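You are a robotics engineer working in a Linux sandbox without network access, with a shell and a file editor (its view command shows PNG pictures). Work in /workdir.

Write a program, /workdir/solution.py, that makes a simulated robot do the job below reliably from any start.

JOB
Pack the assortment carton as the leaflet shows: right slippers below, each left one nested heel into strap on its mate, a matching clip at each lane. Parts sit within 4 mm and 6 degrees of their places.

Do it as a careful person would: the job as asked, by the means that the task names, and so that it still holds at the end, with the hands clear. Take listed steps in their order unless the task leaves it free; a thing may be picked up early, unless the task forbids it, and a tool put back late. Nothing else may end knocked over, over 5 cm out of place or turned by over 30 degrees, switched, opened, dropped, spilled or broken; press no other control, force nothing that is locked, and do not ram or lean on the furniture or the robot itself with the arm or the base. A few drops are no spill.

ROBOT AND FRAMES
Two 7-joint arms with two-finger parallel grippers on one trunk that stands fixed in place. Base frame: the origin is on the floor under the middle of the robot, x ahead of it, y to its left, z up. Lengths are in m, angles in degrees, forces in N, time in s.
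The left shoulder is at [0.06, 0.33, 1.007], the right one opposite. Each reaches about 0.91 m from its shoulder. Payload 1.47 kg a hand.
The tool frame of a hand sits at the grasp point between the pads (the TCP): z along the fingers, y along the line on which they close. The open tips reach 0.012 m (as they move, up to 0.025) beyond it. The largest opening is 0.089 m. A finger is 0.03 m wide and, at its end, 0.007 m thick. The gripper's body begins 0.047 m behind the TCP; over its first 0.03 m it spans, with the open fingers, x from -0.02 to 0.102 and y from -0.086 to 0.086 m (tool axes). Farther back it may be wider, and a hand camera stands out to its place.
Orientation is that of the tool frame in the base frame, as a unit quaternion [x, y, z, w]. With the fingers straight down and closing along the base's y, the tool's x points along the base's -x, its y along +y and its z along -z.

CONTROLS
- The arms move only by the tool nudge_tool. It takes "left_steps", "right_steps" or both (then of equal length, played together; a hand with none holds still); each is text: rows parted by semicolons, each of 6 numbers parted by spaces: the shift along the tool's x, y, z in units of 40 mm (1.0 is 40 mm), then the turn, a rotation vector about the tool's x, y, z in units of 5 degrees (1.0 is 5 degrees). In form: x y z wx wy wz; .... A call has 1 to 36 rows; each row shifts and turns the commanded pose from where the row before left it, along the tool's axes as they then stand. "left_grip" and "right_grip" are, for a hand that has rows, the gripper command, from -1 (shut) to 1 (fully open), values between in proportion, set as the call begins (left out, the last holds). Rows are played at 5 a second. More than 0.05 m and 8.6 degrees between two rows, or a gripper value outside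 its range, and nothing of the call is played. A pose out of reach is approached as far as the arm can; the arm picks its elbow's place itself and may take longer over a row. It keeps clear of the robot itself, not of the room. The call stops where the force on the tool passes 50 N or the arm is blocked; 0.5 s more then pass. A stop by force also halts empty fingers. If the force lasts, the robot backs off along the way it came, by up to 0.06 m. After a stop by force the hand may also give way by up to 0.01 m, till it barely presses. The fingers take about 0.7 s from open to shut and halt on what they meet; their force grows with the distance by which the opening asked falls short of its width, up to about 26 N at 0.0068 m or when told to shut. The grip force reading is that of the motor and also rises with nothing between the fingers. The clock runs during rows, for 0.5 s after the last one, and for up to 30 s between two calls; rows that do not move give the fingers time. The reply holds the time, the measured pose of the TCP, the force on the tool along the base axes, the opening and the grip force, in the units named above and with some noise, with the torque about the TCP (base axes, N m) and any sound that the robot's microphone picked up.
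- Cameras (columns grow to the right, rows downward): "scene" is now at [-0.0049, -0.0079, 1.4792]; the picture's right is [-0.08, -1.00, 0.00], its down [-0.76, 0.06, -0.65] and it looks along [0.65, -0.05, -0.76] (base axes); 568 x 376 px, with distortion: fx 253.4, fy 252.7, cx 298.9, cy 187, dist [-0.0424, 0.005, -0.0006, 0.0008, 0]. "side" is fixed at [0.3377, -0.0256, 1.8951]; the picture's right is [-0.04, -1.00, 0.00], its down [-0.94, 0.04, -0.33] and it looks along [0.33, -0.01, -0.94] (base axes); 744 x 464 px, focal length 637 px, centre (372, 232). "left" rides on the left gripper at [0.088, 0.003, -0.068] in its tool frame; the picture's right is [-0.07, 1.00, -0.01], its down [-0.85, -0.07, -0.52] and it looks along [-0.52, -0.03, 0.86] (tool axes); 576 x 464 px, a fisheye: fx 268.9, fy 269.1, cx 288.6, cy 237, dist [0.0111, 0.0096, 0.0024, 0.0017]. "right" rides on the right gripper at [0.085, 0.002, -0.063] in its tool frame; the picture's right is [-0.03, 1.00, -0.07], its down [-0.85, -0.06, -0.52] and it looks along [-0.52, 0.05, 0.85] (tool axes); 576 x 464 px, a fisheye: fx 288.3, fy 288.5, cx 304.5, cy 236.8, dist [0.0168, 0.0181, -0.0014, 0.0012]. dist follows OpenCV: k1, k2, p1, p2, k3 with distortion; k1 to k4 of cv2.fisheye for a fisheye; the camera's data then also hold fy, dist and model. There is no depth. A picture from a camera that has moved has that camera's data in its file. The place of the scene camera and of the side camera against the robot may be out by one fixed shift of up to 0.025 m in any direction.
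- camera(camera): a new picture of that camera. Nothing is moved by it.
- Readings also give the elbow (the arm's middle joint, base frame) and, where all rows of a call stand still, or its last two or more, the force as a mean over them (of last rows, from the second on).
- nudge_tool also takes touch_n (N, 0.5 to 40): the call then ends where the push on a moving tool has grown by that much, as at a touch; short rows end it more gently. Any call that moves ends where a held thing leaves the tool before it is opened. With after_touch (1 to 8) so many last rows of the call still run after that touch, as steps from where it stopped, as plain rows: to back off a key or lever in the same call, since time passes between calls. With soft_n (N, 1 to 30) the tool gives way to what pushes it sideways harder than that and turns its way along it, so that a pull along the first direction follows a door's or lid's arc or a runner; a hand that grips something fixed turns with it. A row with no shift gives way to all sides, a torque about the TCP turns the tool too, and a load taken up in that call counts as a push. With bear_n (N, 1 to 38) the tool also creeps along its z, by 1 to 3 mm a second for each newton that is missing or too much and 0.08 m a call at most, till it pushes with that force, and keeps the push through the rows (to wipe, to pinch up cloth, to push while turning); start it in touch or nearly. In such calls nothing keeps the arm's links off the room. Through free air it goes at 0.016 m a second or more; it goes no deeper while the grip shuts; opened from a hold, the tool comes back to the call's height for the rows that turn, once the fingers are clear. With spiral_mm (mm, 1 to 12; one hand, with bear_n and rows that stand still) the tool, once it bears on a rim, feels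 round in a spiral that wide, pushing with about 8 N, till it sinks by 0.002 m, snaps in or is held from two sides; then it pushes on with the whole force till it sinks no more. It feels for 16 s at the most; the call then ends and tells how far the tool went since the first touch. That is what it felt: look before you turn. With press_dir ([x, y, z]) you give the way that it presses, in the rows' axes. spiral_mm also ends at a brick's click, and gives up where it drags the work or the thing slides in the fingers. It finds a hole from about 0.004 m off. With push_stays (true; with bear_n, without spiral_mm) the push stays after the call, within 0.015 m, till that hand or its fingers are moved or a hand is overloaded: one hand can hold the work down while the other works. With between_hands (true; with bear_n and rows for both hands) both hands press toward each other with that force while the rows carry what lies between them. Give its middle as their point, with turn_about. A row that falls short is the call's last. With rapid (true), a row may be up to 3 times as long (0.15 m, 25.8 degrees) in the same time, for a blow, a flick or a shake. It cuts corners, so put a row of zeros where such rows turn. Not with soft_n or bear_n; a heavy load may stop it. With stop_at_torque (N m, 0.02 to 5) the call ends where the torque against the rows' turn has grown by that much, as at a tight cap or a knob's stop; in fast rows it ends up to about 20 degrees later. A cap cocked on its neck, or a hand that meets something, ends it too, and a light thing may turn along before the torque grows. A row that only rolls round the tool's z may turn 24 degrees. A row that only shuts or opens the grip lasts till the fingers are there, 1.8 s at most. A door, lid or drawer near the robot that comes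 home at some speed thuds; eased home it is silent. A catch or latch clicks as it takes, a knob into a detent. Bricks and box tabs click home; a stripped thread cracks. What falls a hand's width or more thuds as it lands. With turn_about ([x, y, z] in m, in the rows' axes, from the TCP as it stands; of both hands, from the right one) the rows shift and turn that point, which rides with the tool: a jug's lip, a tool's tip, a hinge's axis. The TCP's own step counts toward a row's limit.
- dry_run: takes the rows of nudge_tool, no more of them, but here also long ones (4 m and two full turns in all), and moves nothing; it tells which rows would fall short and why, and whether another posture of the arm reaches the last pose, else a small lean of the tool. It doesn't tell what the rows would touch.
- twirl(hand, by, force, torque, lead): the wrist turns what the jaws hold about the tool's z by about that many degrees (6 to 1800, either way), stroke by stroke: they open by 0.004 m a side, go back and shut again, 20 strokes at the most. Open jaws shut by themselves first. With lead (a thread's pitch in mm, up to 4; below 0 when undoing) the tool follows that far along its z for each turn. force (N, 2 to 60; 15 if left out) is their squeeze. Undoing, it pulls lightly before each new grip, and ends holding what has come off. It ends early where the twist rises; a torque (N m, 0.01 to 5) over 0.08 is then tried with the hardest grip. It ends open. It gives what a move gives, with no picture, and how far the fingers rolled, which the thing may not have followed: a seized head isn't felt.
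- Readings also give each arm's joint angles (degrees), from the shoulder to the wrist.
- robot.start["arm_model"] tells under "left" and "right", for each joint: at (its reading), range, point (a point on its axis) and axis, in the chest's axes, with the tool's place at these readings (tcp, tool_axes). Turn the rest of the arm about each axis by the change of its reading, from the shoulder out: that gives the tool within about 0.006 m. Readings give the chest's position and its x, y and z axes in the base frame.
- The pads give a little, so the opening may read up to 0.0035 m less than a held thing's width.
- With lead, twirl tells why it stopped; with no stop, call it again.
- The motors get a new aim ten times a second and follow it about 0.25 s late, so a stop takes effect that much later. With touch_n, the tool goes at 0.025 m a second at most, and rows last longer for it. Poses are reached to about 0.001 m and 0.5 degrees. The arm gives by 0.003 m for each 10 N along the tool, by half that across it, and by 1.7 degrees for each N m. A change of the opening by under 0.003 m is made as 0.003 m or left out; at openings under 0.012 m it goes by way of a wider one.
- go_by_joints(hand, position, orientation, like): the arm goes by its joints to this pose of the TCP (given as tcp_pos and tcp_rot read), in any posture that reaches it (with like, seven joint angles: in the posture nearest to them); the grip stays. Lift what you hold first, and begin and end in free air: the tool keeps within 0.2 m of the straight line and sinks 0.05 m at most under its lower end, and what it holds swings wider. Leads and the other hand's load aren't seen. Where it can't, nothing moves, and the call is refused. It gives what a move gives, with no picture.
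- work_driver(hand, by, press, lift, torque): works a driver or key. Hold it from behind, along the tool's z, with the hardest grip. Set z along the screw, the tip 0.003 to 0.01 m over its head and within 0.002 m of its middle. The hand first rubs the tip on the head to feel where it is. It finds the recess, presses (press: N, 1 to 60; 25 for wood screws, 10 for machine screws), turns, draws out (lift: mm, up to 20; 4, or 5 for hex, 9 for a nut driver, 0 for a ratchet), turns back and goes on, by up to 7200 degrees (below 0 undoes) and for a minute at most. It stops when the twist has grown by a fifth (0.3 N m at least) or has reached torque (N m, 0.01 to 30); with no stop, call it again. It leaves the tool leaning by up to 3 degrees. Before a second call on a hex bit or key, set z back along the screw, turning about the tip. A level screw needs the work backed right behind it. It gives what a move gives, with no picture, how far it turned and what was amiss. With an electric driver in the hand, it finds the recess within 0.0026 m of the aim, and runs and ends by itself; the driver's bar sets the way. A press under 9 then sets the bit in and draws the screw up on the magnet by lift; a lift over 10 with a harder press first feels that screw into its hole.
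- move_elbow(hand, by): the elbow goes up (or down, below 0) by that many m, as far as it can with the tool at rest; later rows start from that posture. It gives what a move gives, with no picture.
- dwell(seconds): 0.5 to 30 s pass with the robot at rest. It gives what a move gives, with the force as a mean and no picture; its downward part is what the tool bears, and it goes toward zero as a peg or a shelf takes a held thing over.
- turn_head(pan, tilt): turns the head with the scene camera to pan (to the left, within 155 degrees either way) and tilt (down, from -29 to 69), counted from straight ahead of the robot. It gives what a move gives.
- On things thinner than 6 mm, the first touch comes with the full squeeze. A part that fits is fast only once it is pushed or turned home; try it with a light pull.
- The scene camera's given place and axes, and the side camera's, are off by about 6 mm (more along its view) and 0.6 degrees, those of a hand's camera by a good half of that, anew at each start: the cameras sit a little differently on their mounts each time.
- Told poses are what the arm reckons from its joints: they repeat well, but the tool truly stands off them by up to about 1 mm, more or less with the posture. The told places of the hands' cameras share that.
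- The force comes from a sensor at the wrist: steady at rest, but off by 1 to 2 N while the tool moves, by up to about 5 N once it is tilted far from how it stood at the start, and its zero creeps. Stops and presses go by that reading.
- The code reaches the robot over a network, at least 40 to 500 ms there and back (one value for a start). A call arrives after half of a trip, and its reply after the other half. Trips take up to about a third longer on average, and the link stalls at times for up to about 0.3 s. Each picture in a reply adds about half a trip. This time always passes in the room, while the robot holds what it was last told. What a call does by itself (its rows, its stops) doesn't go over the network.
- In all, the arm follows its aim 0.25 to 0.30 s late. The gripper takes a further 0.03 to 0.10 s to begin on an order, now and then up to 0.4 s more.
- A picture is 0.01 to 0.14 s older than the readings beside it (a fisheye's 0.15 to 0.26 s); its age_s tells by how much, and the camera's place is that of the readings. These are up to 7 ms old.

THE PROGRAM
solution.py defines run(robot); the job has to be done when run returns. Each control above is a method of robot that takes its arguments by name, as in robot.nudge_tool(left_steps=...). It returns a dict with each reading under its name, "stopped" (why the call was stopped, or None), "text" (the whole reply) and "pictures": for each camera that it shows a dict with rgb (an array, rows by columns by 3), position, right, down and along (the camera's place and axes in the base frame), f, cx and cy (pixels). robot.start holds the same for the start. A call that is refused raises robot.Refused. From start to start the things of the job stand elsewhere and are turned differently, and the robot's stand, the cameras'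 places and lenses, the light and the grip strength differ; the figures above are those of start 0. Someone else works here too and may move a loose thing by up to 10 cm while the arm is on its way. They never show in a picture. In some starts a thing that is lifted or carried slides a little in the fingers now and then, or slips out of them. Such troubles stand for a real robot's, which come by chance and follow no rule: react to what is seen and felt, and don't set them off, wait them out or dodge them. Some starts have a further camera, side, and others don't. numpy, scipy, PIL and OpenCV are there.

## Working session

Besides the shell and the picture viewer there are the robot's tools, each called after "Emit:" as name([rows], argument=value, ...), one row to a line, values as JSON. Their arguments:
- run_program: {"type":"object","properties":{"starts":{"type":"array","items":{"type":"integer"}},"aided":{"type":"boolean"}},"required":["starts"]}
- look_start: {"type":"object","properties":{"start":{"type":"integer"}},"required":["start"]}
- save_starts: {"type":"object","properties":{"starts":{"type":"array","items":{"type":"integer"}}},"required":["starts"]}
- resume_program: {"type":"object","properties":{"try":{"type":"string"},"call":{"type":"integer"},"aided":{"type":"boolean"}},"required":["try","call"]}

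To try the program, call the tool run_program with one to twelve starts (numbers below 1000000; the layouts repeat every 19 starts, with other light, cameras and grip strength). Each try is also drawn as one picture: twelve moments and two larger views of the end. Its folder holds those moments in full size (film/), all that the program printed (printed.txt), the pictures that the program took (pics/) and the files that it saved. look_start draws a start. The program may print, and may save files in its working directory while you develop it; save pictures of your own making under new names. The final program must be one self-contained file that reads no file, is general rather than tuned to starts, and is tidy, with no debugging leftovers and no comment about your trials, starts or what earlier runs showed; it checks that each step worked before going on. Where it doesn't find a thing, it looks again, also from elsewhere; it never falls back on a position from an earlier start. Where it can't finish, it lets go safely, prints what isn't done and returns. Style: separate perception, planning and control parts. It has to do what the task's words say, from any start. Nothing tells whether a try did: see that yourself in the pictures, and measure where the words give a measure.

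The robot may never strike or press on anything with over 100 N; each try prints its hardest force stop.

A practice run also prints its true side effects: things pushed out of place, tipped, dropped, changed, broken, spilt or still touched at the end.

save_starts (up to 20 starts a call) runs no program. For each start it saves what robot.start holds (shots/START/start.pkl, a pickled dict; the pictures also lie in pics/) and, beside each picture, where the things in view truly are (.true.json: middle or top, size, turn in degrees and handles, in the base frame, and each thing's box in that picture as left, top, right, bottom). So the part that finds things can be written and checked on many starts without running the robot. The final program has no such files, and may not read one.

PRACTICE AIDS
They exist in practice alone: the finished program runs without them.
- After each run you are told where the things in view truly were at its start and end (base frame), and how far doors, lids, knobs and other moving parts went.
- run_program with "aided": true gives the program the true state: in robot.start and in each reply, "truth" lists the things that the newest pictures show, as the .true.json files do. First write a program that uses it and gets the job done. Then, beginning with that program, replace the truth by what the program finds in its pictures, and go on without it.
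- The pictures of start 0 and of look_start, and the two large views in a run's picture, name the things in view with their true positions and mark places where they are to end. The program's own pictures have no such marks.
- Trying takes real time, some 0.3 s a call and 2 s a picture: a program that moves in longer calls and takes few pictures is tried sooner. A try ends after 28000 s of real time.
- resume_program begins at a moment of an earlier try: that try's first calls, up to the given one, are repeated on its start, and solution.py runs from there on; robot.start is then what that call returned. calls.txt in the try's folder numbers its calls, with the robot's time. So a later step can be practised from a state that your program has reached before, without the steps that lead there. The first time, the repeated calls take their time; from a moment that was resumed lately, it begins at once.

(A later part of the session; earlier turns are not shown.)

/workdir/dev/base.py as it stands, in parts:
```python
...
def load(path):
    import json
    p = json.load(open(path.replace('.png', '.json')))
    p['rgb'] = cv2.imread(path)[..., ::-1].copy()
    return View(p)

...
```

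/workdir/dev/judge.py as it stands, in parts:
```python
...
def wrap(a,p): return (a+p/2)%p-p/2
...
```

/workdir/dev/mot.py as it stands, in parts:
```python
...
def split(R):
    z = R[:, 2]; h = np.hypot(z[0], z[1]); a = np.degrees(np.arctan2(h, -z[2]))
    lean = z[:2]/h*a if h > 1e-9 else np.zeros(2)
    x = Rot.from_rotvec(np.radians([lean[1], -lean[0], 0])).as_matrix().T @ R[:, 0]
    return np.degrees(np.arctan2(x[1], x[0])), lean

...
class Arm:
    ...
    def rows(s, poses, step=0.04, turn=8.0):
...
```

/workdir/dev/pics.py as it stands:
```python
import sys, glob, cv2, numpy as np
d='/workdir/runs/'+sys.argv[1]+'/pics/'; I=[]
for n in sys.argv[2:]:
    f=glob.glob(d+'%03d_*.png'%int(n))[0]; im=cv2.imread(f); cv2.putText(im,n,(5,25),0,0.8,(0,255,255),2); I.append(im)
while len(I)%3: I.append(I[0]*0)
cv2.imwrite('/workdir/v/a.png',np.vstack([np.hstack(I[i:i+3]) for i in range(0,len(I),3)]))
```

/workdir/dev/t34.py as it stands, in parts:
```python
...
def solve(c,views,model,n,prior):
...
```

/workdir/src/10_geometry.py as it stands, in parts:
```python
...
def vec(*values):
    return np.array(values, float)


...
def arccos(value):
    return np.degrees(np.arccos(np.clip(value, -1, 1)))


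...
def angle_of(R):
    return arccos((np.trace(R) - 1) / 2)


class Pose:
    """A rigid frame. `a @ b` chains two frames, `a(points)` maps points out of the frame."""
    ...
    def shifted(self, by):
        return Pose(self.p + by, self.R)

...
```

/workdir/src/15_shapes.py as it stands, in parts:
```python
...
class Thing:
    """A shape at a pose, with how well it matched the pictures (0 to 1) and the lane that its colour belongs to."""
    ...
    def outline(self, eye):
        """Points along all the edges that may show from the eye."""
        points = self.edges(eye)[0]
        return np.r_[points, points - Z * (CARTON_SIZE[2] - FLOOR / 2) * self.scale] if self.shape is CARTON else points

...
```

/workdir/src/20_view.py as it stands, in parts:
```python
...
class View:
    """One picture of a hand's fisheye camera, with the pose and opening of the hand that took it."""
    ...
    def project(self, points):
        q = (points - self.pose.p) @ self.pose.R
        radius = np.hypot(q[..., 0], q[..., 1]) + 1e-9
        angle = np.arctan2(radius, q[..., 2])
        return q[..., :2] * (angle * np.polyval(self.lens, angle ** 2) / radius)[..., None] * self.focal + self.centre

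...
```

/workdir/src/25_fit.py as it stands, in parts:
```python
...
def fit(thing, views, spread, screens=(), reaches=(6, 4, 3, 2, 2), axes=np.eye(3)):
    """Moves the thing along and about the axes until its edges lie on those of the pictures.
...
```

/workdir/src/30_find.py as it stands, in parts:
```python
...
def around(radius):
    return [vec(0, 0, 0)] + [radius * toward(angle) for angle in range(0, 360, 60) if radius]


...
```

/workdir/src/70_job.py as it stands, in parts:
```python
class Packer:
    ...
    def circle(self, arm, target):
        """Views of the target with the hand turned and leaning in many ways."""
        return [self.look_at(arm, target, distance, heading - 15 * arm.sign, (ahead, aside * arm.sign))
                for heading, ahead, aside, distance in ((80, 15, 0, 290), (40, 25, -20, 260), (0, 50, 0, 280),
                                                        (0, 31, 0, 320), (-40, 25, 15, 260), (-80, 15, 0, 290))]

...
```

```bash
cd /workdir && cat > dev/searches.py <<'EOF'
"""lists the searches (three views slanting 20 deg round one point) in final runs"""
import sys, glob, json, numpy as np
for run in sys.argv[1:]:
    fs=sorted([f for f in glob.glob(run+'/pics/*.json') if 'true' not in f and ('left' in f or 'right' in f)],key=lambda p:int(p.split('/')[-1].split('_')[0]))
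    D=[json.load(open(f)) for f in fs]; out=[]; i=0
    while i<len(D)-2:
        P=np.array([d['position'] for d in D[i:i+3]])*1000; A=np.array([d['along'] for d in D[i:i+3]])
        sl=np.degrees(np.arccos(-A[:,2])); M=[np.eye(3)-np.outer(a,a) for a in A]
        try: x=np.linalg.solve(sum(M),sum(m@p for m,p in zip(M,P)))
        except Exception: i+=1; continue
        r=max(np.linalg.norm(m@(x-p)) for m,p in zip(M,P)); d=np.linalg.norm(P-x,axis=1)
        if r<12 and abs(np.median(d)-290)<25 and abs(np.median(sl)-20)<5 and i>24:
            out.append('%s(%.0f,%.0f)'%(fs[i].split('/')[-1].split('_')[0],x[0],x[1])); i+=3
        else: i+=1
    print(run,len(D),' '.join(out))
EOF
python dev/searches.py runs/049_start*
```

```text
runs/049_start199 136 343(657,-73) 405(649,-146)
runs/049_start200 152 
runs/049_start201 158 
runs/049_start202 138 
runs/049_start203 172 
runs/049_start204 188 506(656,-126) 672(661,-52)
runs/049_start205 335 
runs/049_start206 151 
runs/049_start207 181 
runs/049_start208 166 278(670,49)
```

```bash
cd /workdir && cat > dev/sheet.py <<'EOF'
import sys, glob, cv2, numpy as np
run,a,b,out=sys.argv[1],int(sys.argv[2]),int(sys.argv[3]),sys.argv[4]
n=lambda p:int(p.split('/')[-1].split('_')[0])
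fs=[f for f in sorted(glob.glob(f'runs/{run}/pics/*.png'),key=n) if a<=n(f)<=b and ('left' in f or 'right' in f)]
C=int(np.ceil(np.sqrt(len(fs)*1.1))); w=1900//C; h=w*464//576; I=[]
for f in fs:
    im=cv2.resize(cv2.imread(f),(w,h),interpolation=cv2.INTER_AREA); cv2.putText(im,str(n(f))+f.split('_')[-1][0],(2,13),0,0.45,(0,255,255),1); I.append(im)
while len(I)%C: I.append(I[0]*0)
cv2.imwrite(out,np.vstack([np.hstack(I[i:i+C]) for i in range(0,len(I),C)]))
EOF
python dev/sheet.py 049_start205 560 1130 v/s205.png
cat > dev/whiteclip.py <<'EOF'
"""white clip against the blue one (whose true place is known), from the last two right-hand pictures"""
import sys, glob, json, numpy as np, cv2
sys.path.insert(0,'/workdir'); import final_v2 as S
T={199:(546,-80,802,-0.9,.984),200:(564,-102,798,-4,.998),201:(549,-101,796,-3.6,.978),202:(567,-4,808,3.4,.993),203:(530,-162,801,-8.8,1.042),204:(548,-64,811,-1.7,1.019),205:(548,-104,812,-3.8,1.048),206:(546,-114,809,-5.8,1.032),207:(570,-123,799,-8.1,.994),208:(542,-92,800,-5.1,1.003)}
n=lambda p:int(p.split('/')[-1].split('_')[0])
for s,(x,y,z,yaw,k) in T.items():
    V=[]
    for f in sorted(glob.glob(f'runs/049_start{s}/pics/*_right.png'),key=n)[-2:]:
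        d=json.load(open(f[:-3]+'json')); d['rgb']=cv2.imread(f)[...,::-1]; V.append(S.View(d,S.Pose((0,0,3000)),88))
    P=S.Pose((x,y,z-12.5*k),yaw=yaw+90); r=[]
    for pose in (P,P@S.Pose((-73.4*k,0,0))):
        t=max((S.fit(S.Thing(S.CLIP,pose.shifted(by),k),V,S.ON_LEVEL)[0] for by in S.around(3)),key=lambda t:t.match); r.append((t.pose.p-pose.p,S.wrap(t.pose.yaw-pose.yaw,180),t.match))
    print(s,'white-blue',(r[1][0]-r[0][0])[:2].round(1),'yaw %.1f'%r[1][1],'match %.2f %.2f'%(r[0][2],r[1][2]))
EOF
python dev/whiteclip.py
```

```text
199 white-blue [-0.3  0.8] yaw -0.4 match 0.79 0.80
200 white-blue [0.1 1.2] yaw -0.4 match 0.79 0.83
201 white-blue [-0.2  0.5] yaw -0.5 match 0.78 0.80
202 white-blue [-0.1  0. ] yaw -1.2 match 0.66 0.71
203 white-blue [-0.1 -0.7] yaw 0.4 match 0.60 0.59
204 white-blue [-0.5 -0.8] yaw -0.8 match 0.46 0.47
205 white-blue [-0.  -3.8] yaw 0.9 match 0.78 0.76
206 white-blue [-0.1 -0.3] yaw 0.1 match 0.83 0.77
207 white-blue [-0.7 -4. ] yaw -0.2 match 0.66 0.70
208 white-blue [-0.2  0.4] yaw -0.2 match 0.71 0.70
```

View /workdir/v/s205.png

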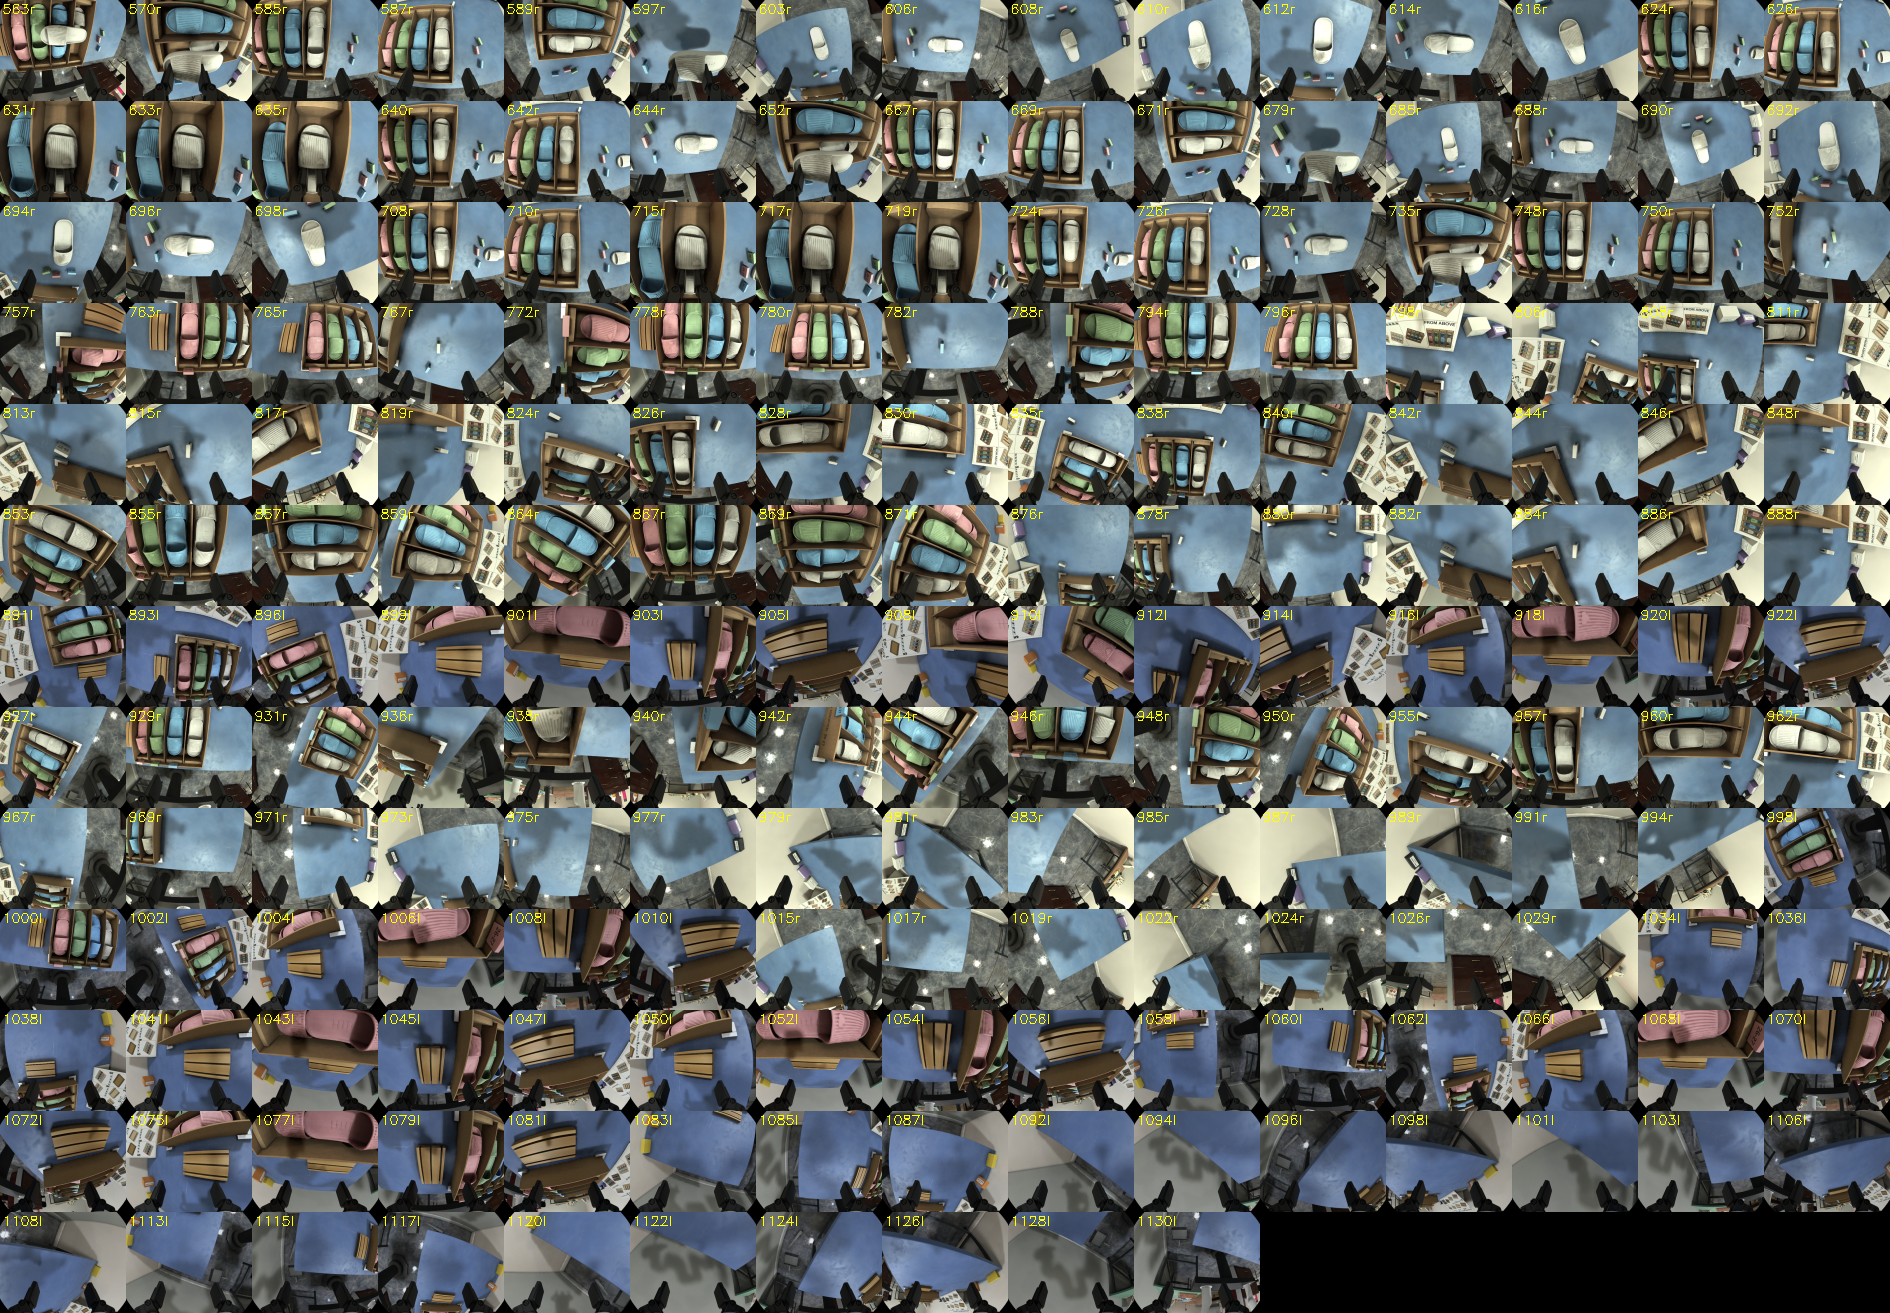

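```bash
cd /workdir && cat > dev/whiteclip2.py <<'EOF'
import sys, glob, json, numpy as np, cv2
sys.path.insert(0,'/workdir'); import final_v2 as S
T={205:(548,-104,812,-3.8,1.048),207:(570,-123,799,-8.1,.994),206:(546,-114,809,-5.8,1.032)}
n=lambda p:int(p.split('/')[-1].split('_')[0]); rows=[]
for s,(x,y,z,yaw,k) in T.items():
    V=[];R=[]
    for f in sorted(glob.glob(f'runs/049_start{s}/pics/*_right.png'),key=n)[-4:]:
        d=json.load(open(f[:-3]+'json')); R.append(cv2.imread(f)); d['rgb']=R[-1][...,::-1]; V.append(S.View(d,S.Pose((0,0,3000)),88))
    P=S.Pose((x,y,z-12.5*k),yaw=yaw+90); row=[]
    for j in (0,2):
        r=[]
        for pose in (P,P@S.Pose((-73.4*k,0,0))):
            fits=[S.fit(S.Thing(S.CLIP,pose.shifted(by),k),V[j:j+2],S.ON_LEVEL)[0] for by in S.around(3)]
            t=max(fits,key=lambda t:t.match); r.append(t); print(s,j,(t.pose.p-pose.p).round(1),'%.2f'%t.match)
        v=V[j]; c=v.project(np.array([(r[0].middle+r[1].middle)/2]))[0].astype(int); o=c-(95,55)
        im=cv2.resize(R[j][o[1]:o[1]+90,o[0]:o[0]+190],None,fx=5,fy=5,interpolation=cv2.INTER_CUBIC)
        for t in r:
            for p in v.project(t.outline(v.pose.p)): cv2.circle(im,tuple(((p-o+.5)*5).astype(int).tolist()),1,(0,0,255),-1)
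        cv2.putText(im,str(s),(5,25),0,.8,(0,255,255),2); row.append(im)
    rows.append(np.hstack(row))
cv2.imwrite('v/a.png',np.vstack(rows))
EOF
python dev/whiteclip2.py; python dev/sheet.py 049_start205 1130 1200 v/s205b.png; grep -n "NEATLY\|WELL_ENOUGH" src/*.py | head; grep -n "^class Place" -A62 src/40_plan.py
```

```text
205 0 [-2.7  4.1  0. ] 0.68
205 0 [-2.4 -0.7  0. ] 0.72
205 2 [-2.8  1.7  0. ] 0.78
205 2 [-2.8 -2.1 -0. ] 0.76
207 0 [1.7 6.4 0. ] 0.60
207 0 [1.4 4.3 0. ] 0.64
207 2 [-0.4  5.2  0. ] 0.66
207 2 [-1.2  1.2 -0. ] 0.70
206 0 [-1.8 -0.8 -0. ] 0.81
206 0 [-1.8 -0.9 -0. ] 0.88
206 2 [-1.  -0.6 -0. ] 0.83
206 2 [-1.1 -0.9 -0. ] 0.77
src/40_plan.py:10:NEATLY, WELL_ENOUGH, AS_ASKED, ROUGHLY = (2.3, 3.5), (3, 4.7), (4, 6), (14, 14)  # tolerances: distance and angle
src/70_job.py:613:        tolerances = (NEATLY, WELL_ENOUGH, WELL_ENOUGH, AS_ASKED, AS_ASKED, AS_ASKED, ROUGHLY)
13:class Place:
14-    """Where a part belongs, in the carton's frame."""
15-
16-    def __init__(self, name, shape, lane, point, yaw):
17-        self.name, self.shape, self.lane = name, shape, lane
18-        self.point, self.yaw = vec(*point), yaw
19-
20-    def pose(self, bench, offset=(0, 0, 0), yaw=0):
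21-        return bench.carton.pose @ Pose((self.point + offset) * bench.scale, yaw=self.yaw + yaw)
22-
23-    def takes(self, part):
24-        return part.shape is self.shape and part.lane == self.lane
25-
26-    def error(self, bench, part):
27-        """How far the part is from this place, and by what angle it is turned."""
28-        wanted = part.moved(self.pose(bench))
29-        angle = min(angle_of(wanted.pose.R.T @ part.pose.R @ turn(Z * yaw)) for yaw in (0, part.shape.period))
30-        return np.linalg.norm(part.middle - wanted.middle), angle
31-
32-    def holds(self, bench, part, tolerance):
33-        return self.takes(part) and np.all(np.less(self.error(bench, part), tolerance))
34-
35-    def covered_by(self, bench, part):
36-        in_lane = not bench.area_of(part) and abs(bench.local(part.spine) - self.point)[:, 1].min() < LANE_PITCH / 2
37-        return self.shape is RIGHT_SLIPPER and part.shape in SLIPPERS and in_lane and not self.takes(part)
38-
39-    def filled(self, bench, tolerance):
40-        return any(self.holds(bench, part, tolerance) for part in bench.parts)
41-
42-
43-def packing_list():
44-    """The leaflet's steps, in their order. Lanes count from the left."""
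45-    end, wall = CARTON_SIZE[0] / 2 - WALL - END_PIECE_SIZE[1] / 2, (WALL - CARTON_SIZE[0]) / 2
46-    ends = [Place(f'{name} end piece', END_PIECE, None, (k * end, 0, FLOOR), -90 * k)
47-            for name, k in (('far', 1), ('near', -1))]
48-    dividers = [Place(f'{name} divider', DIVIDER, None, (0, k * LANE_PITCH, FLOOR), 0)
49-                for name, k in (('right', -1), ('middle', 0), ('left', 1))]
50-    rights, lefts, clips = [], [], []
51-    for lane in range(4):
52-        y, label = (1.5 - lane) * LANE_PITCH, f'of lane {lane + 1}'
53-        rights.append(Place(f'right slipper {label}', RIGHT_SLIPPER, lane, (SLIPPER_OFFSET, y, FLOOR), -90))
54-        lefts.append(Place(f'left slipper {label}', LEFT_SLIPPER, lane, (-SLIPPER_OFFSET, y, NEST), 90))
55-        clips.append(Place(f'clip {label}', CLIP, lane, (wall, y, CLIP_SEAT), 90))
56-    return ends + dividers + rights + lefts + clips
57-
58-
59-class Reach:
60-    """What one arm can reach."""
61-
62-    def __init__(self, sign):
63-        self.shoulder = vec(60, 330 * sign, 1007)
64-
65-    def azimuth(self, point):
66-        return bearing(point - self.shoulder)
67-
68-    def outward(self, point):
69-        return unit((point - self.shoulder) * (1, 1, 0))
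70-
71-    def slack(self, pose):
72-        """How much farther the arm could stretch with its TCP at this pose."""
73-        wrist = (pose((0, 0, -247)) - self.shoulder) @ pose.R
74-        return 649 - np.hypot(wrist[2], np.hypot(*wrist[:2]) - 76)
75-
```

View /workdir/v/a.png

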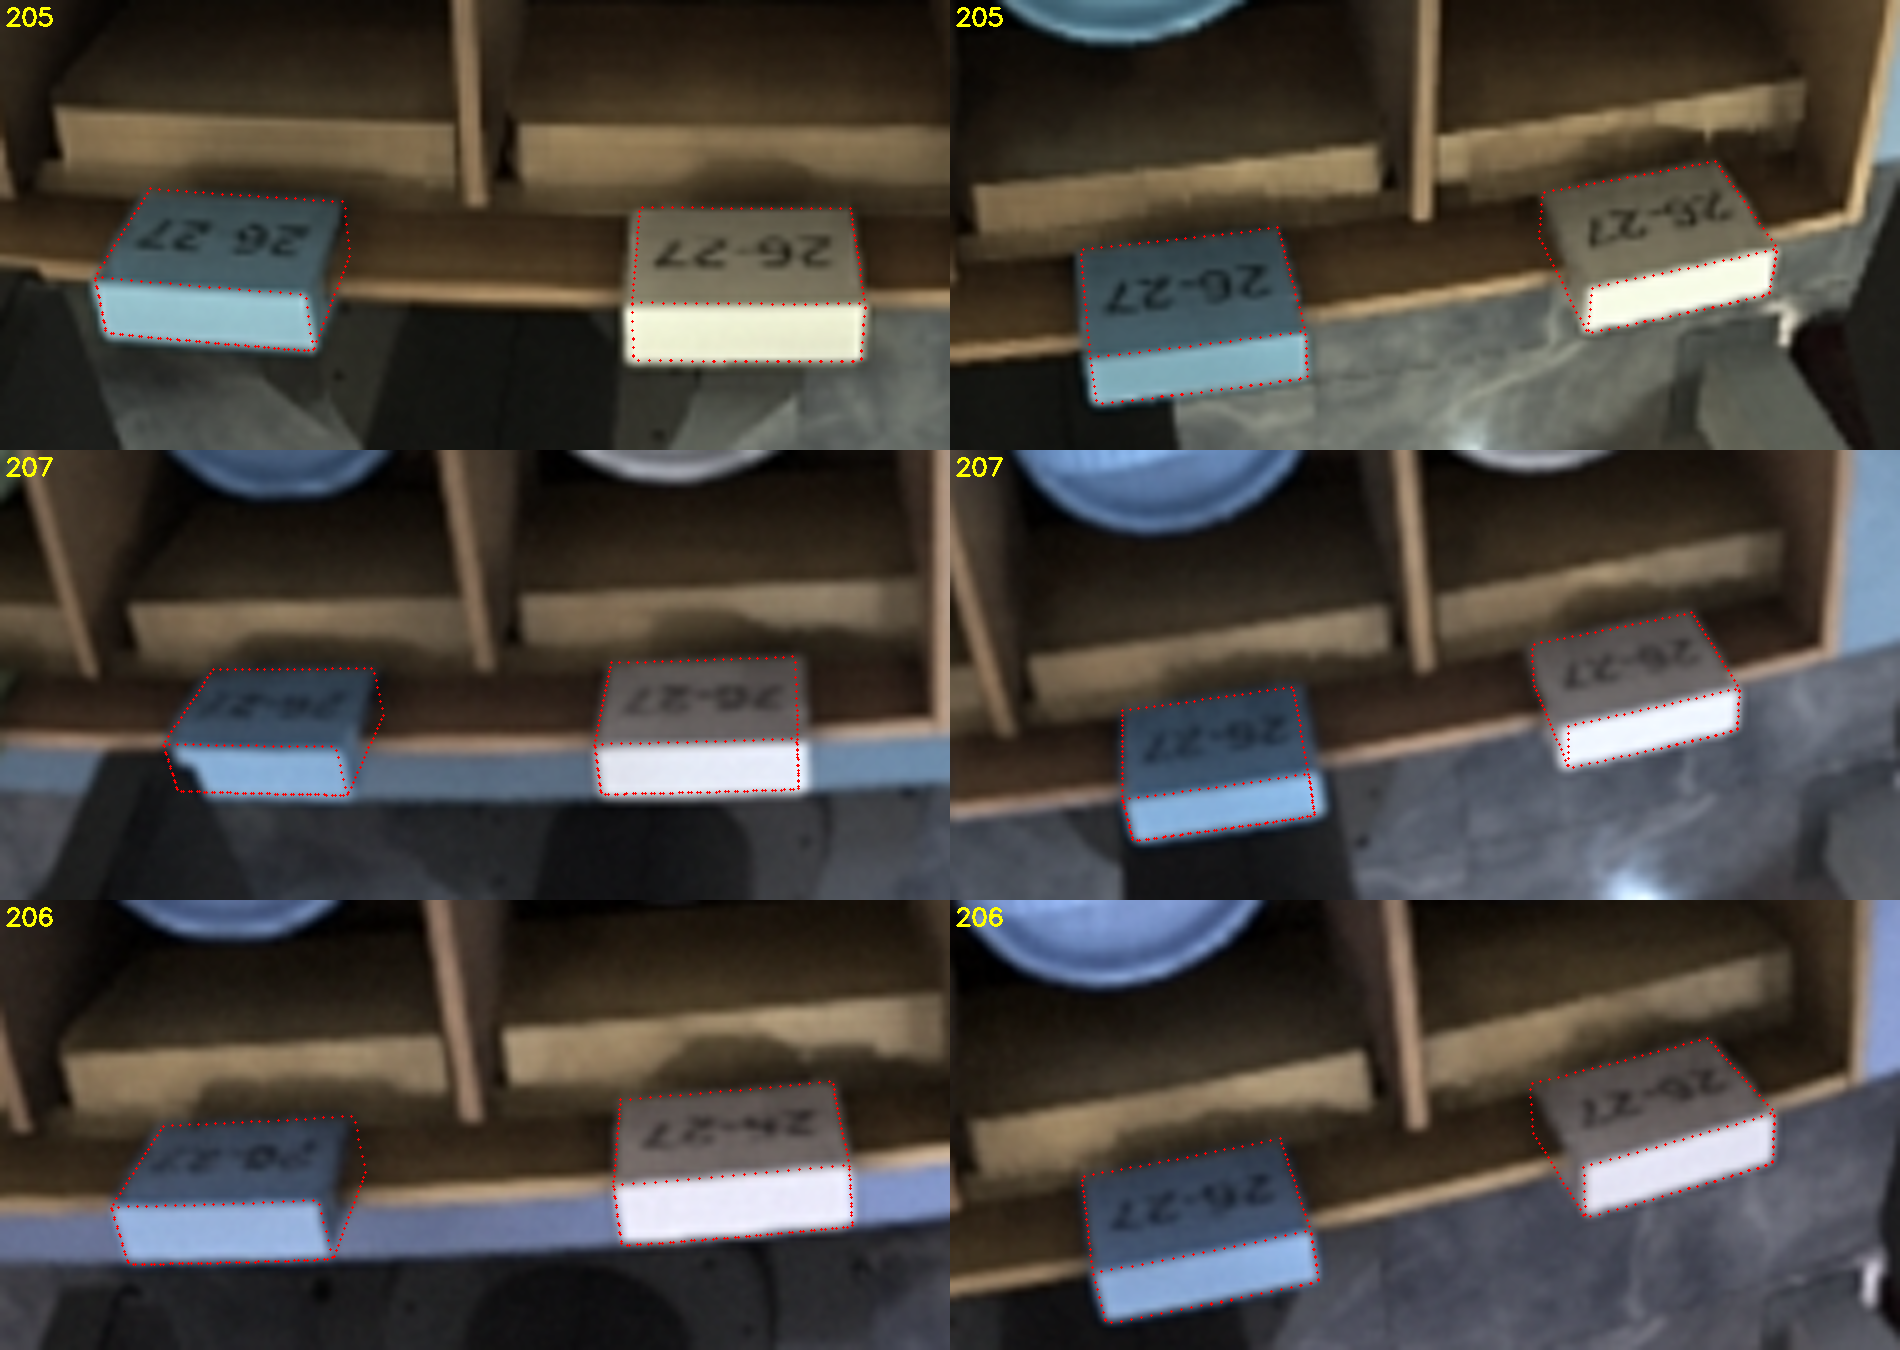

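```bash
cd /workdir && grep -n "def in_register" -A8 solution.py && grep -n "^MOUNT\|^ON_LEVEL\|^ANY_POSE\|^[A-Z_]* = Spread\|^CARTON" solution.py && sed -n 496,536p solution.py && cat src/30_find.py | sed -n '/^class Bench/,$p'
```

```text
968:    def in_register(self, view):
969-        """The view, put right by where it shows the carton, since an arm's error differs with its posture."""
970-        carton, views = fit(self.carton, [view], CAMERA_ONLY, self.boxes(self.carton), (7, 5, 4, 3, 2, 2))
971-        return views[0] if carton.match > SURE else view
972-
973-    def track(self, part, views, radius=3):
974-        """Follows a part that should be about where it was. Returns whether it was found there."""
975-        screens, thin = self.boxes(part), part.shape is DIVIDER
976-        found = refit(part, views, screens, 0 if thin and not self.area_of(part) else radius)
152:CARTON_SIZE, WALL, FLOOR = vec(280.1, 297.6, 68.5), 3.3, 4.0
282:CARTON = Shape(CARTON_SIZE, [top_loop(CARTON_SIZE), top_loop(CARTON_SIZE - 2 * WALL * (X + Y))[::-1]], True,
444:ON_LEVEL = freedom((20, 20, 0.1), (0, 0, 10))
445:ANY_POSE = freedom((20, 20, 10), (10, 10, 10))
449:MOUNT_AND_OFFSET = freedom((3, 3, 0), mount_shift=4, mount_turn=0.6)
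def fit(thing, views, spread, screens=(), reaches=(6, 4, 3, 2, 2), axes=np.eye(3)):
    """Moves the thing along and about the axes until its edges lie on those of the pictures.

    Returns the thing and the views; these have changed if the spread lets the camera's mount change.
    """
    free = np.flatnonzero(spread)
    total = np.zeros(len(free))
    thing, views = copy.copy(thing), [copy.copy(view) for view in views]
    for reach in reaches:
        rows, errors, weights = [], [], []
        pivot = thing.middle
        for view in views:
            evidence = edge_evidence(thing, view, screens, reach)
            if not evidence:
                continue
            points, lit, normals, offsets, strengths = evidence
            gain = ((view.project(points + 0.1 * np.eye(3)[:, None]) - view.project(points)) * normals).sum(-1).T * 10
            rows.append(np.c_[gain @ axes, np.radians(np.cross(points - pivot, gain)) @ axes,
                              ((points - pivot) * gain).sum(1) / 100, -gain @ view.pose.R,
                              -np.radians(np.cross(points - view.pose.p, gain)) @ view.pose.R, lit][:, free])
            errors.append(offsets)
            weights.append(strengths)
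        if not rows:
            break
        rows, errors, weights = np.concatenate(rows), np.concatenate(errors), np.concatenate(weights)
        step = np.zeros(len(free))
        for width in reach * vec(0.8, 0.5, 0.3, 0.2, 0.2):
            weighted = rows.T * weights / (1 + ((errors - rows @ step) / width) ** 2) ** 2
            step = np.linalg.solve(weighted @ rows + np.diag(spread[free] ** -2.0),
                                   weighted @ errors - total / spread[free] ** 2)
        total[:-1] += step[:-1]
        change = np.zeros(len(spread))
        change[free] = step
        thing.pose = thing.pose.shifted((thing.pose.p - pivot) * change[6] / 100)
        thing.pose = thing.pose.turned(axes @ change[3:6], pivot).shifted(axes @ change[:3])
        thing.scale *= 1 + change[6] / 100
        for view in views:
            view.pose = view.pose @ Pose(change[7:10], turn(change[10:13]))
    thing.match = match_of(thing, views, screens)
    return thing, views

class Bench:
    """What is known of the carton, the leaflet and the parts."""

    def __init__(self, carton):
        self.carton, self.scale, self.table = carton, carton.scale, carton.pose.p[2]
        self.parts, self.leaflet, self.lane_tints = [], None, None
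        self.missing = []  # parts that have to be found anew, each where it was last known to be
        self.spots = []    # where the table has borne parts
        self.blocked = []  # poses at which a hand has failed
        x, y, _ = CARTON_SIZE / 2
        self.fixtures = [carton.box(*np.sort(vec(inner, (x + 15, y + 15, 14)) * (i, j, 1), axis=0))
                         for inner in ((x - 28, y, 0), (x, y - 28, 0))
                         for i, j in itertools.product((-1, 1), repeat=2)]  # the corner brackets; later the rack too

    def boxes(self, *but):
        return [box for thing in [self.carton] + self.parts if thing not in but for box in thing.boxes()]

    def walls(self, *but):
        """The boxes of all that is made of card."""
        return self.boxes(*but, *(part for part in self.parts if not part.shape.lit))

    def local(self, point):
        """The point in the carton's frame, in the measures of a set of scale 1."""
        return self.carton.pose.inverse(point) / self.scale

    def area_of(self, thing):
        """0 in the carton, 1 to its left, -1 to its right."""
        where = self.local(thing.pose.p)[:2]
        return 0 if np.all(abs(where) < CARTON_SIZE[:2] / 2 + 4) else int(np.sign(where[1]))

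    def on_table(self, point):
        """Whether the table is known to go on under this point."""
        return np.linalg.norm((self.spots - point)[:, :2], axis=1).min() < 100 and self.local(point)[0] > -165

    def take_leaflet(self, views):
        """Takes the lanes' colours from the leaflet, if two views agree on them. Things are paler than their print."""
        reads = [(view.pose.p,) + read for view, read in zip(views, map(read_leaflet, views)) if read]
        for (eye_a, tints_a, rays_a), (eye_b, tints_b, rays_b) in itertools.combinations(reads, 2):
            if abs(tints_a - tints_b).max() < 0.08:
                printed = (tints_a + tints_b) / 2
                self.lane_tints = 0.75 * printed + 0.25 * printed.mean(0) + PRINT_SHIFT
                self.leaflet = leaflet_box(np.array([eye_a, eye_b]), np.array([rays_a, rays_b]))
                return True
        return False

    def colour_misses(self, thing, views, screens):
        """How far the thing's tint is from that of each lane."""
        tint = tint_of(thing, views, screens)
        return np.ones(4) if tint is None else np.linalg.norm(self.lane_tints - tint, axis=1)

    def of_other_colour(self, part, views):
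        misses = self.colour_misses(part, views, self.boxes(part))
        return misses[part.lane] > misses.min() + 0.12

    def sorted_out(self, misses):
        """Of things with these misses in colour, the likeliest ones that make up a set, each given its lane."""
        kept = []
        for shape, count in ((END_PIECE, 2), (DIVIDER, 3), (RIGHT_SLIPPER, 4), (LEFT_SLIPPER, 4), (CLIP, 4)):
            things = [thing for thing in misses if thing.shape is shape]
            gains = np.array([(thing.match + (not self.area_of(thing)) - 5 * misses[thing] ** 2)
                              * likely_lanes(misses[thing]) for thing in things]).reshape(-1, 4)[:, :count]
            for index, lane in zip(*linear_sum_assignment(gains, maximize=True)):
                if gains[index, lane] > 0:
                    things[index].lane = None if shape.lit else int(lane)
                    kept.append(things[index])
        return kept

    def take_stock(self, views, area, low, high):
        """Replaces what is known of the parts in an area beside the carton by what the views show."""
        found = {part: vec(*(part.lane not in (None, lane) for lane in range(4)))
                 for part in self.parts if self.area_of(part) != area}
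        for shapes, floors, tries in (((END_PIECE,), [0], 4), ((DIVIDER,), [0, RACK_FLOOR], 5), (SLIPPERS, [0], 8),
                                      ((CLIP,), [0], 10)):
            others = [self.carton, *found]
            screens = [box for thing in others for box in thing.boxes()]
            floors = self.table + self.scale * vec(*floors)
            for thing in find_things(shapes, views, low, high, floors, self.scale, others, tries):
                misses = np.zeros(4) if thing.shape.lit else self.colour_misses(thing, views, screens)
                beside = abs(self.local(thing.pose.p)[1]) > CARTON_SIZE[1] / 2 + 4 or not thing.shape.lit
                if (self.area_of(thing) == area and beside and thing.match > SEEN and any(likely_lanes(misses))
                        and not self.in_fixture(thing)):
                    thing.match = (thing.match + match_of(thing, views)) / 2  # what is mostly hidden counts less
                    found[thing] = misses
        self.parts = self.sorted_out(found)
        for part in self.parts:
            if self.area_of(part) == area:
                self.spots += [np.r_[point[:2], self.table] for point in part.spine[10::20]]
                if part.shape is DIVIDER and part.lowest > self.table + RACK_FLOOR / 2:
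                    self.fixtures.append(part.box((-85, -13.5, -RACK_FLOOR), (85, 13.5, 15)))

    def track_carton(self, views, radius=0):
        """Follows the carton, which has some play between its brackets, with all that is in it."""
        inside = [thing for thing in self.parts if self.area_of(thing) == 0]
        carton = refit(self.carton, views, self.boxes(self.carton), radius)
        note('carton', '%.2f' % carton.match, carton.pose.p - self.carton.pose.p, '%.2f' % (carton.pose.yaw - self.carton.pose.yaw))  #dev
        if carton.match > SEEN and np.linalg.norm(carton.pose.p - self.carton.pose.p) < 2 * radius + 3:
            for thing in inside:
                thing.pose = carton.pose @ self.carton.pose.inverse @ thing.pose
            self.carton.pose = carton.pose

    def in_register(self, view):
        """The view, put right by where it shows the carton, since an arm's error differs with its posture."""
        carton, views = fit(self.carton, [view], CAMERA_ONLY, self.boxes(self.carton), (7, 5, 4, 3, 2, 2))
        return views[0] if carton.match > SURE else view

    def track(self, part, views, radius=3):
        """Follows a part that should be about where it was. Returns whether it was found there."""
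        screens, thin = self.boxes(part), part.shape is DIVIDER
        found = refit(part, views, screens, 0 if thin and not self.area_of(part) else radius)
        if thin and self.area_of(part):
            found = slid_into_place(found, views, screens)
        if len(views) > 1 and not thin:
            found = unlevelled(found, views, screens)
        note('track', name(part), '%.2f' % found.match, (found.middle - part.middle) @ part.pose.R, 't%.0f' % found.pose.tilt, versus(found, *views[::-1]))  #dev
        if found.match < self.least_match(found):
            return False
        part.pose, part.match = found.pose, found.match
        return True

    def review(self, fallen, views):
        """Follows the parts on the table that a fallen part may have struck."""
        for part in self.parts[:]:
            if self.area_of(part) and part.box().distance(fallen.spine).min() < 60 and not self.track(part, views):
                self.mislay(part)

    def least_match(self, thing):
        """In the carton, card shows only faintly, and much looks like a clip."""
        return SEEN if self.area_of(thing) or thing.shape in SLIPPERS else FAINT if thing.shape.lit else SURE

    def in_fixture(self, thing):
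        """Whether what looks like a clip is a part of a bracket or of the rack."""
        core = 0.4 * thing.middle + 0.6 * thing.pose(corners(thing.shape.size) * self.scale)
        return thing.shape is CLIP and any(box.distance(core).min() < -1 for box in self.fixtures)

    def has_room(self, thing):
        """Whether the thing would be above the table and in front of the leaflet, and is none of the known things."""
        spine, solids = thing.spine, self.carton.boxes() + [part.boxes()[0] for part in self.parts]
        behind_leaflet = self.leaflet.hides(self.carton.at(0, 0, 300), thing.middle, 8)
        return (spine[:, 2].min() > self.table - 5 and not behind_leaflet
                and all(box.distance(spine).min() > 1 for box in solids) and not self.in_fixture(thing)
                and all(part.box().distance(spine).max() > 5 for part in self.parts if part.shape is thing.shape))

    def candidates(self, guess, views, radius):
        """Where a missing part may be, in any pose, within the radius of the place that is guessed."""
        shape, spot = guess.shape, guess.middle
        alike = [thing for thing in [self.carton] + self.parts if thing.lane == guess.lane]
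        singled = [view.singling_out(0 if shape.lit else self.lane_tints[guess.lane], alike) for view in views]
        found = find_in_any_pose(shape, self.scale, singled, spot, self.table) + [refit(guess, views, self.boxes(), 3)]
        if shape not in SLIPPERS:
            floors = self.table + self.scale * vec(0, RACK_FLOOR if shape.lit else CLIP_SEAT)
            found += find_things((shape,), views, spot[:2] - 130, spot[:2] + 130, floors, self.scale,
                                 alike * shape.lit, 4)
        for thing in found:
            thing.lane = guess.lane
            if shape is END_PIECE and thing.pose.tilt > 15 and thing.pose.R[:, 0] @ guess.pose.R[:, 0] < 0:
                thing.pose = thing.rolled_over(Y).pose  # it looks alike end for end, but a fall doesn't turn it so
            if shape is DIVIDER and thing.pose.tilt > 90:
                thing.pose = thing.rolled_over(X).pose
        note('cands', name(guess), *['\n %.2f %s t%.0f%s %s' % (t.match, self.local(t.middle).round(), t.pose.tilt, ' X'[not self.has_room(t)], versus(t, *views)) for t in distinct(found, 3)])  #dev
        return ranked(thing for thing in found if thing.match > FAINT and self.has_room(thing)
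                      and np.linalg.norm((thing.middle - spot)[:2]) < radius)

    def settled(self, thing, views):
        """The thing fitted freely, or flat on what bears it if it is nearly so."""
        thing, _ = fit(thing, views, ANY_POSE, self.boxes(), (4, 3, 2, 2))
        up = max(thing.pose.R.T[2:] if thing.shape in SLIPPERS else np.r_[thing.pose.R.T, -thing.pose.R.T], key=Z.dot)
        level = thing.moved(thing.pose.turned(np.degrees(np.cross(up, Z)), thing.middle))
        floors = [0, RACK_FLOOR * (thing.shape is DIVIDER)] if self.area_of(thing) else [FLOOR]
        floors += [CLIP_SEAT] * (thing.shape is CLIP)
        miss = min(self.scale * vec(*floors) + self.table - level.lowest, key=abs)
        if arccos(up[2]) > 5 or abs(miss) > 3.5:
            return thing
        level, _ = fit(level.moved(level.pose.shifted(Z * miss)), views, ON_LEVEL, self.boxes())
        return level if level.match > thing.match - 0.12 else thing

    def mate_match(self, slipper, views):
        """How well the slipper's mate matches in its stead, either way up."""
        mate = Thing(SLIPPERS[slipper.shape is RIGHT_SLIPPER], slipper.pose, self.scale)
        poses = [mate.pose.turned(mate.pose.R[:, 1] * angle, mate.spine[0]) for angle in (0, 180)]
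        return max(self.settled(mate.moved(pose), views).match for pose in poses)

    def confirmed(self, thing, views):
        """The thing as it is seen to lie, or None if it doesn't stand this closer test."""
        screens = self.boxes()
        thing = self.settled(thing, views)
        if thing.shape is CLIP or thing.shape is END_PIECE and thing.pose.tilt > 15:
            evidence = (slot_evidence if thing.shape is CLIP else groove_evidence)(thing, views, screens)
            if evidence < 0 and self.has_room(thing.rolled_over(X)):
                thing = self.settled(thing.rolled_over(X), views)
        elif thing.shape in SLIPPERS and self.mate_match(thing, views) > thing.match + 0.05:
            note('is mate', name(thing), '%.2f' % thing.match, versus(thing, *views))  #dev
            return None
        note('confirm', name(thing), '%.2f' % thing.match, self.local(thing.middle).round(), thing.pose.R[2].round(2), 'y%.0f' % thing.pose.yaw, versus(thing, *views), thing.shape.lit or (100 * self.colour_misses(thing, views, screens)).round())  #dev
        matches = thing.match > (SURE if thing.shape is CLIP else self.least_match(thing))
        return thing if matches and thing.lowest > self.table - 10 else None

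    def relocate(self, clip, lane):
        """Takes a clip that has turned up on the table to be this lane's, unless that one is on the carton."""
        for known in (self.parts, self.missing):
            for part in known:
                if (part.shape, part.lane) == (CLIP, lane) and self.area_of(part) and self.area_of(clip):
                    known.remove(part)
                    part.pose = clip.pose
                    self.parts.append(part)
                    note('NOTE relocated', name(part))  #dev
                    return True
        return False

    def identified(self, guess, views, retries=2):
        """The missing part, if close views show it near the guess. Its neighbours may have been moved too."""
        for thing in distinct(self.candidates(guess, views, 90), 3, 8 if guess.shape is CLIP else 15):
            if part := self.confirmed(thing, views):
                misses = self.colour_misses(part, views, self.boxes())
                if part.shape.lit or likely_lanes(misses)[part.lane]:
                    return part
                if retries and part.shape is CLIP and misses.min() < 0.12 and self.relocate(part, np.argmin(misses)):
                    return self.identified(guess, views, retries - 1)
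        return None

    def mislay(self, part):
        if part in self.parts:
            self.parts.remove(part)
            self.missing.append(part)
```

```bash
cd /workdir && cat > dev/whiteclip3.py <<'EOF'
"""clips against their places, from the last right-hand pictures registered on the carton"""
import sys, glob, json, numpy as np, cv2
sys.path.insert(0,'/workdir'); import final_v2 as S
# carton centre (mean of end pieces), clip z, yaw, scale, true blue clip
T={199:(683,-46,802,-0.9,.984,546,-80),200:(703.3,-74.4,798,-4,.998,564,-102),201:(686,-73,796,-3.6,.978,549,-101),202:(701.7,41.4,808,3.4,.993,567,-4),203:(678,-143.4,801,-8.8,1.042,530,-162),204:(689.4,-31,811,-1.7,1.019,548,-64),205:(695,-76.6,812,-3.8,1.048,548,-104),206:(691.6,-90.8,809,-5.8,1.032,546,-114),207:(710.3,-107,799,-8.1,.994,570,-123),208:(684.3,-68.2,800,-5.1,1.003,542,-92)}
n=lambda p:int(p.split('/')[-1].split('_')[0])
for s,(x,y,z,yaw,k,bx,by) in T.items():
    C=S.Thing(S.CARTON,S.Pose((x,y,z-65*k),yaw=yaw),k); V=[]; ms=[]
    fs=sorted(glob.glob(f'runs/049_start{s}/pics/*_right.png'),key=n)
    for f in fs[2:8]+fs[-4:]:
        d=json.load(open(f[:-3]+'json')); d['rgb']=cv2.imread(f)[...,::-1]; V.append(S.View(d,S.Pose((0,0,3000)),88))
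    c,V=S.fit(C,V,S.MOUNT_AND_OFFSET,reaches=(10,8,6,4,3,2,2)); W=[]
    for v in V[-4:]:
        cc,vv=S.fit(C,[v],S.CAMERA_ONLY,(),(7,5,4,3,2,2)); W+=vv; ms.append(cc.match)
    out=''
    for lane in (2,3):
        pose=C.pose@S.Pose(S.vec(-138.4,(1.5-lane)*73.4,52.5)*k,yaw=90)
        t=max((S.fit(S.Thing(S.CLIP,pose.shifted(b),k),W,S.ANY_POSE)[0] for b in S.around(3)),key=lambda t:t.match)
        e=t.middle-S.Thing(S.CLIP,pose,k).middle
        out+=' | %s %s %.1f deg m%.2f'%(('blue','white')[lane-2],e.round(1),S.angle_of(pose.R.T@t.pose.R),t.match)
        if lane==2: out+=' true %s'%(np.array([bx,by])-pose.p[:2]).round(1)
    print(s,'carton %.2f'%min(ms),out)
EOF
python dev/whiteclip3.py; python dev/pics.py 049_start205 798 806 813 815 817 819
```

```text
199 carton 0.56  | blue [ 0.3  0.  -0. ] 0.5 deg m0.78 true [-0.3 -0. ] | white [0.5 0.5 0.2] 0.9 deg m0.86
200 carton 0.56  | blue [ 0.2  0.2 -0.2] 1.5 deg m0.80 true [ 1.  -0.7] | white [ 0.2  0.5 -0.1] 0.3 deg m0.85
201 carton 0.65  | blue [-0.1 -0.5 -0.4] 1.0 deg m0.76 true [ 0.3 -0.7] | white [ 0.  -0.4 -0.2] 0.6 deg m0.85
202 carton 0.62  | blue [ 0.4 -0.1 -0.1] 1.1 deg m0.76 true [ 0.3 -0.9] | white [0.4 1.2 0.1] 0.9 deg m0.87
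203 carton 0.58  | blue [ 0.2 -1.6 -0.2] 0.8 deg m0.83 true [ 0.4 -2.9] | white [ 0.1 -1.3 -0.1] 0.7 deg m0.85
204 carton 0.63  | blue [ 0.3  0.8 -0.2] 0.8 deg m0.59 true [0.7 0.2] | white [ 0.3  1.1 -0.1] 0.9 deg m0.86
205 carton 0.63  | blue [ 0.   0.8 -0.1] 1.1 deg m0.82 true [0.3 1.4] | white [ 0.1 -1.4 -0.1] 0.5 deg m0.85
206 carton 0.63  | blue [ 0.2  0.7 -0.3] 0.8 deg m0.85 true [0.3 0. ] | white [ 0.2 -0.4 -0.1] 0.4 deg m0.84
207 carton 0.57  | blue [0.6 0.5 0.1] 0.4 deg m0.77 true [1.  0.7] | white [0.5 1.  0.2] 1.0 deg m0.83
208 carton 0.64  | blue [ 0.  -0.5 -0.1] 0.7 deg m0.78 true [-0.8  0.5] | white [ 0.2  0.  -0. ] 0.5 deg m0.83
```

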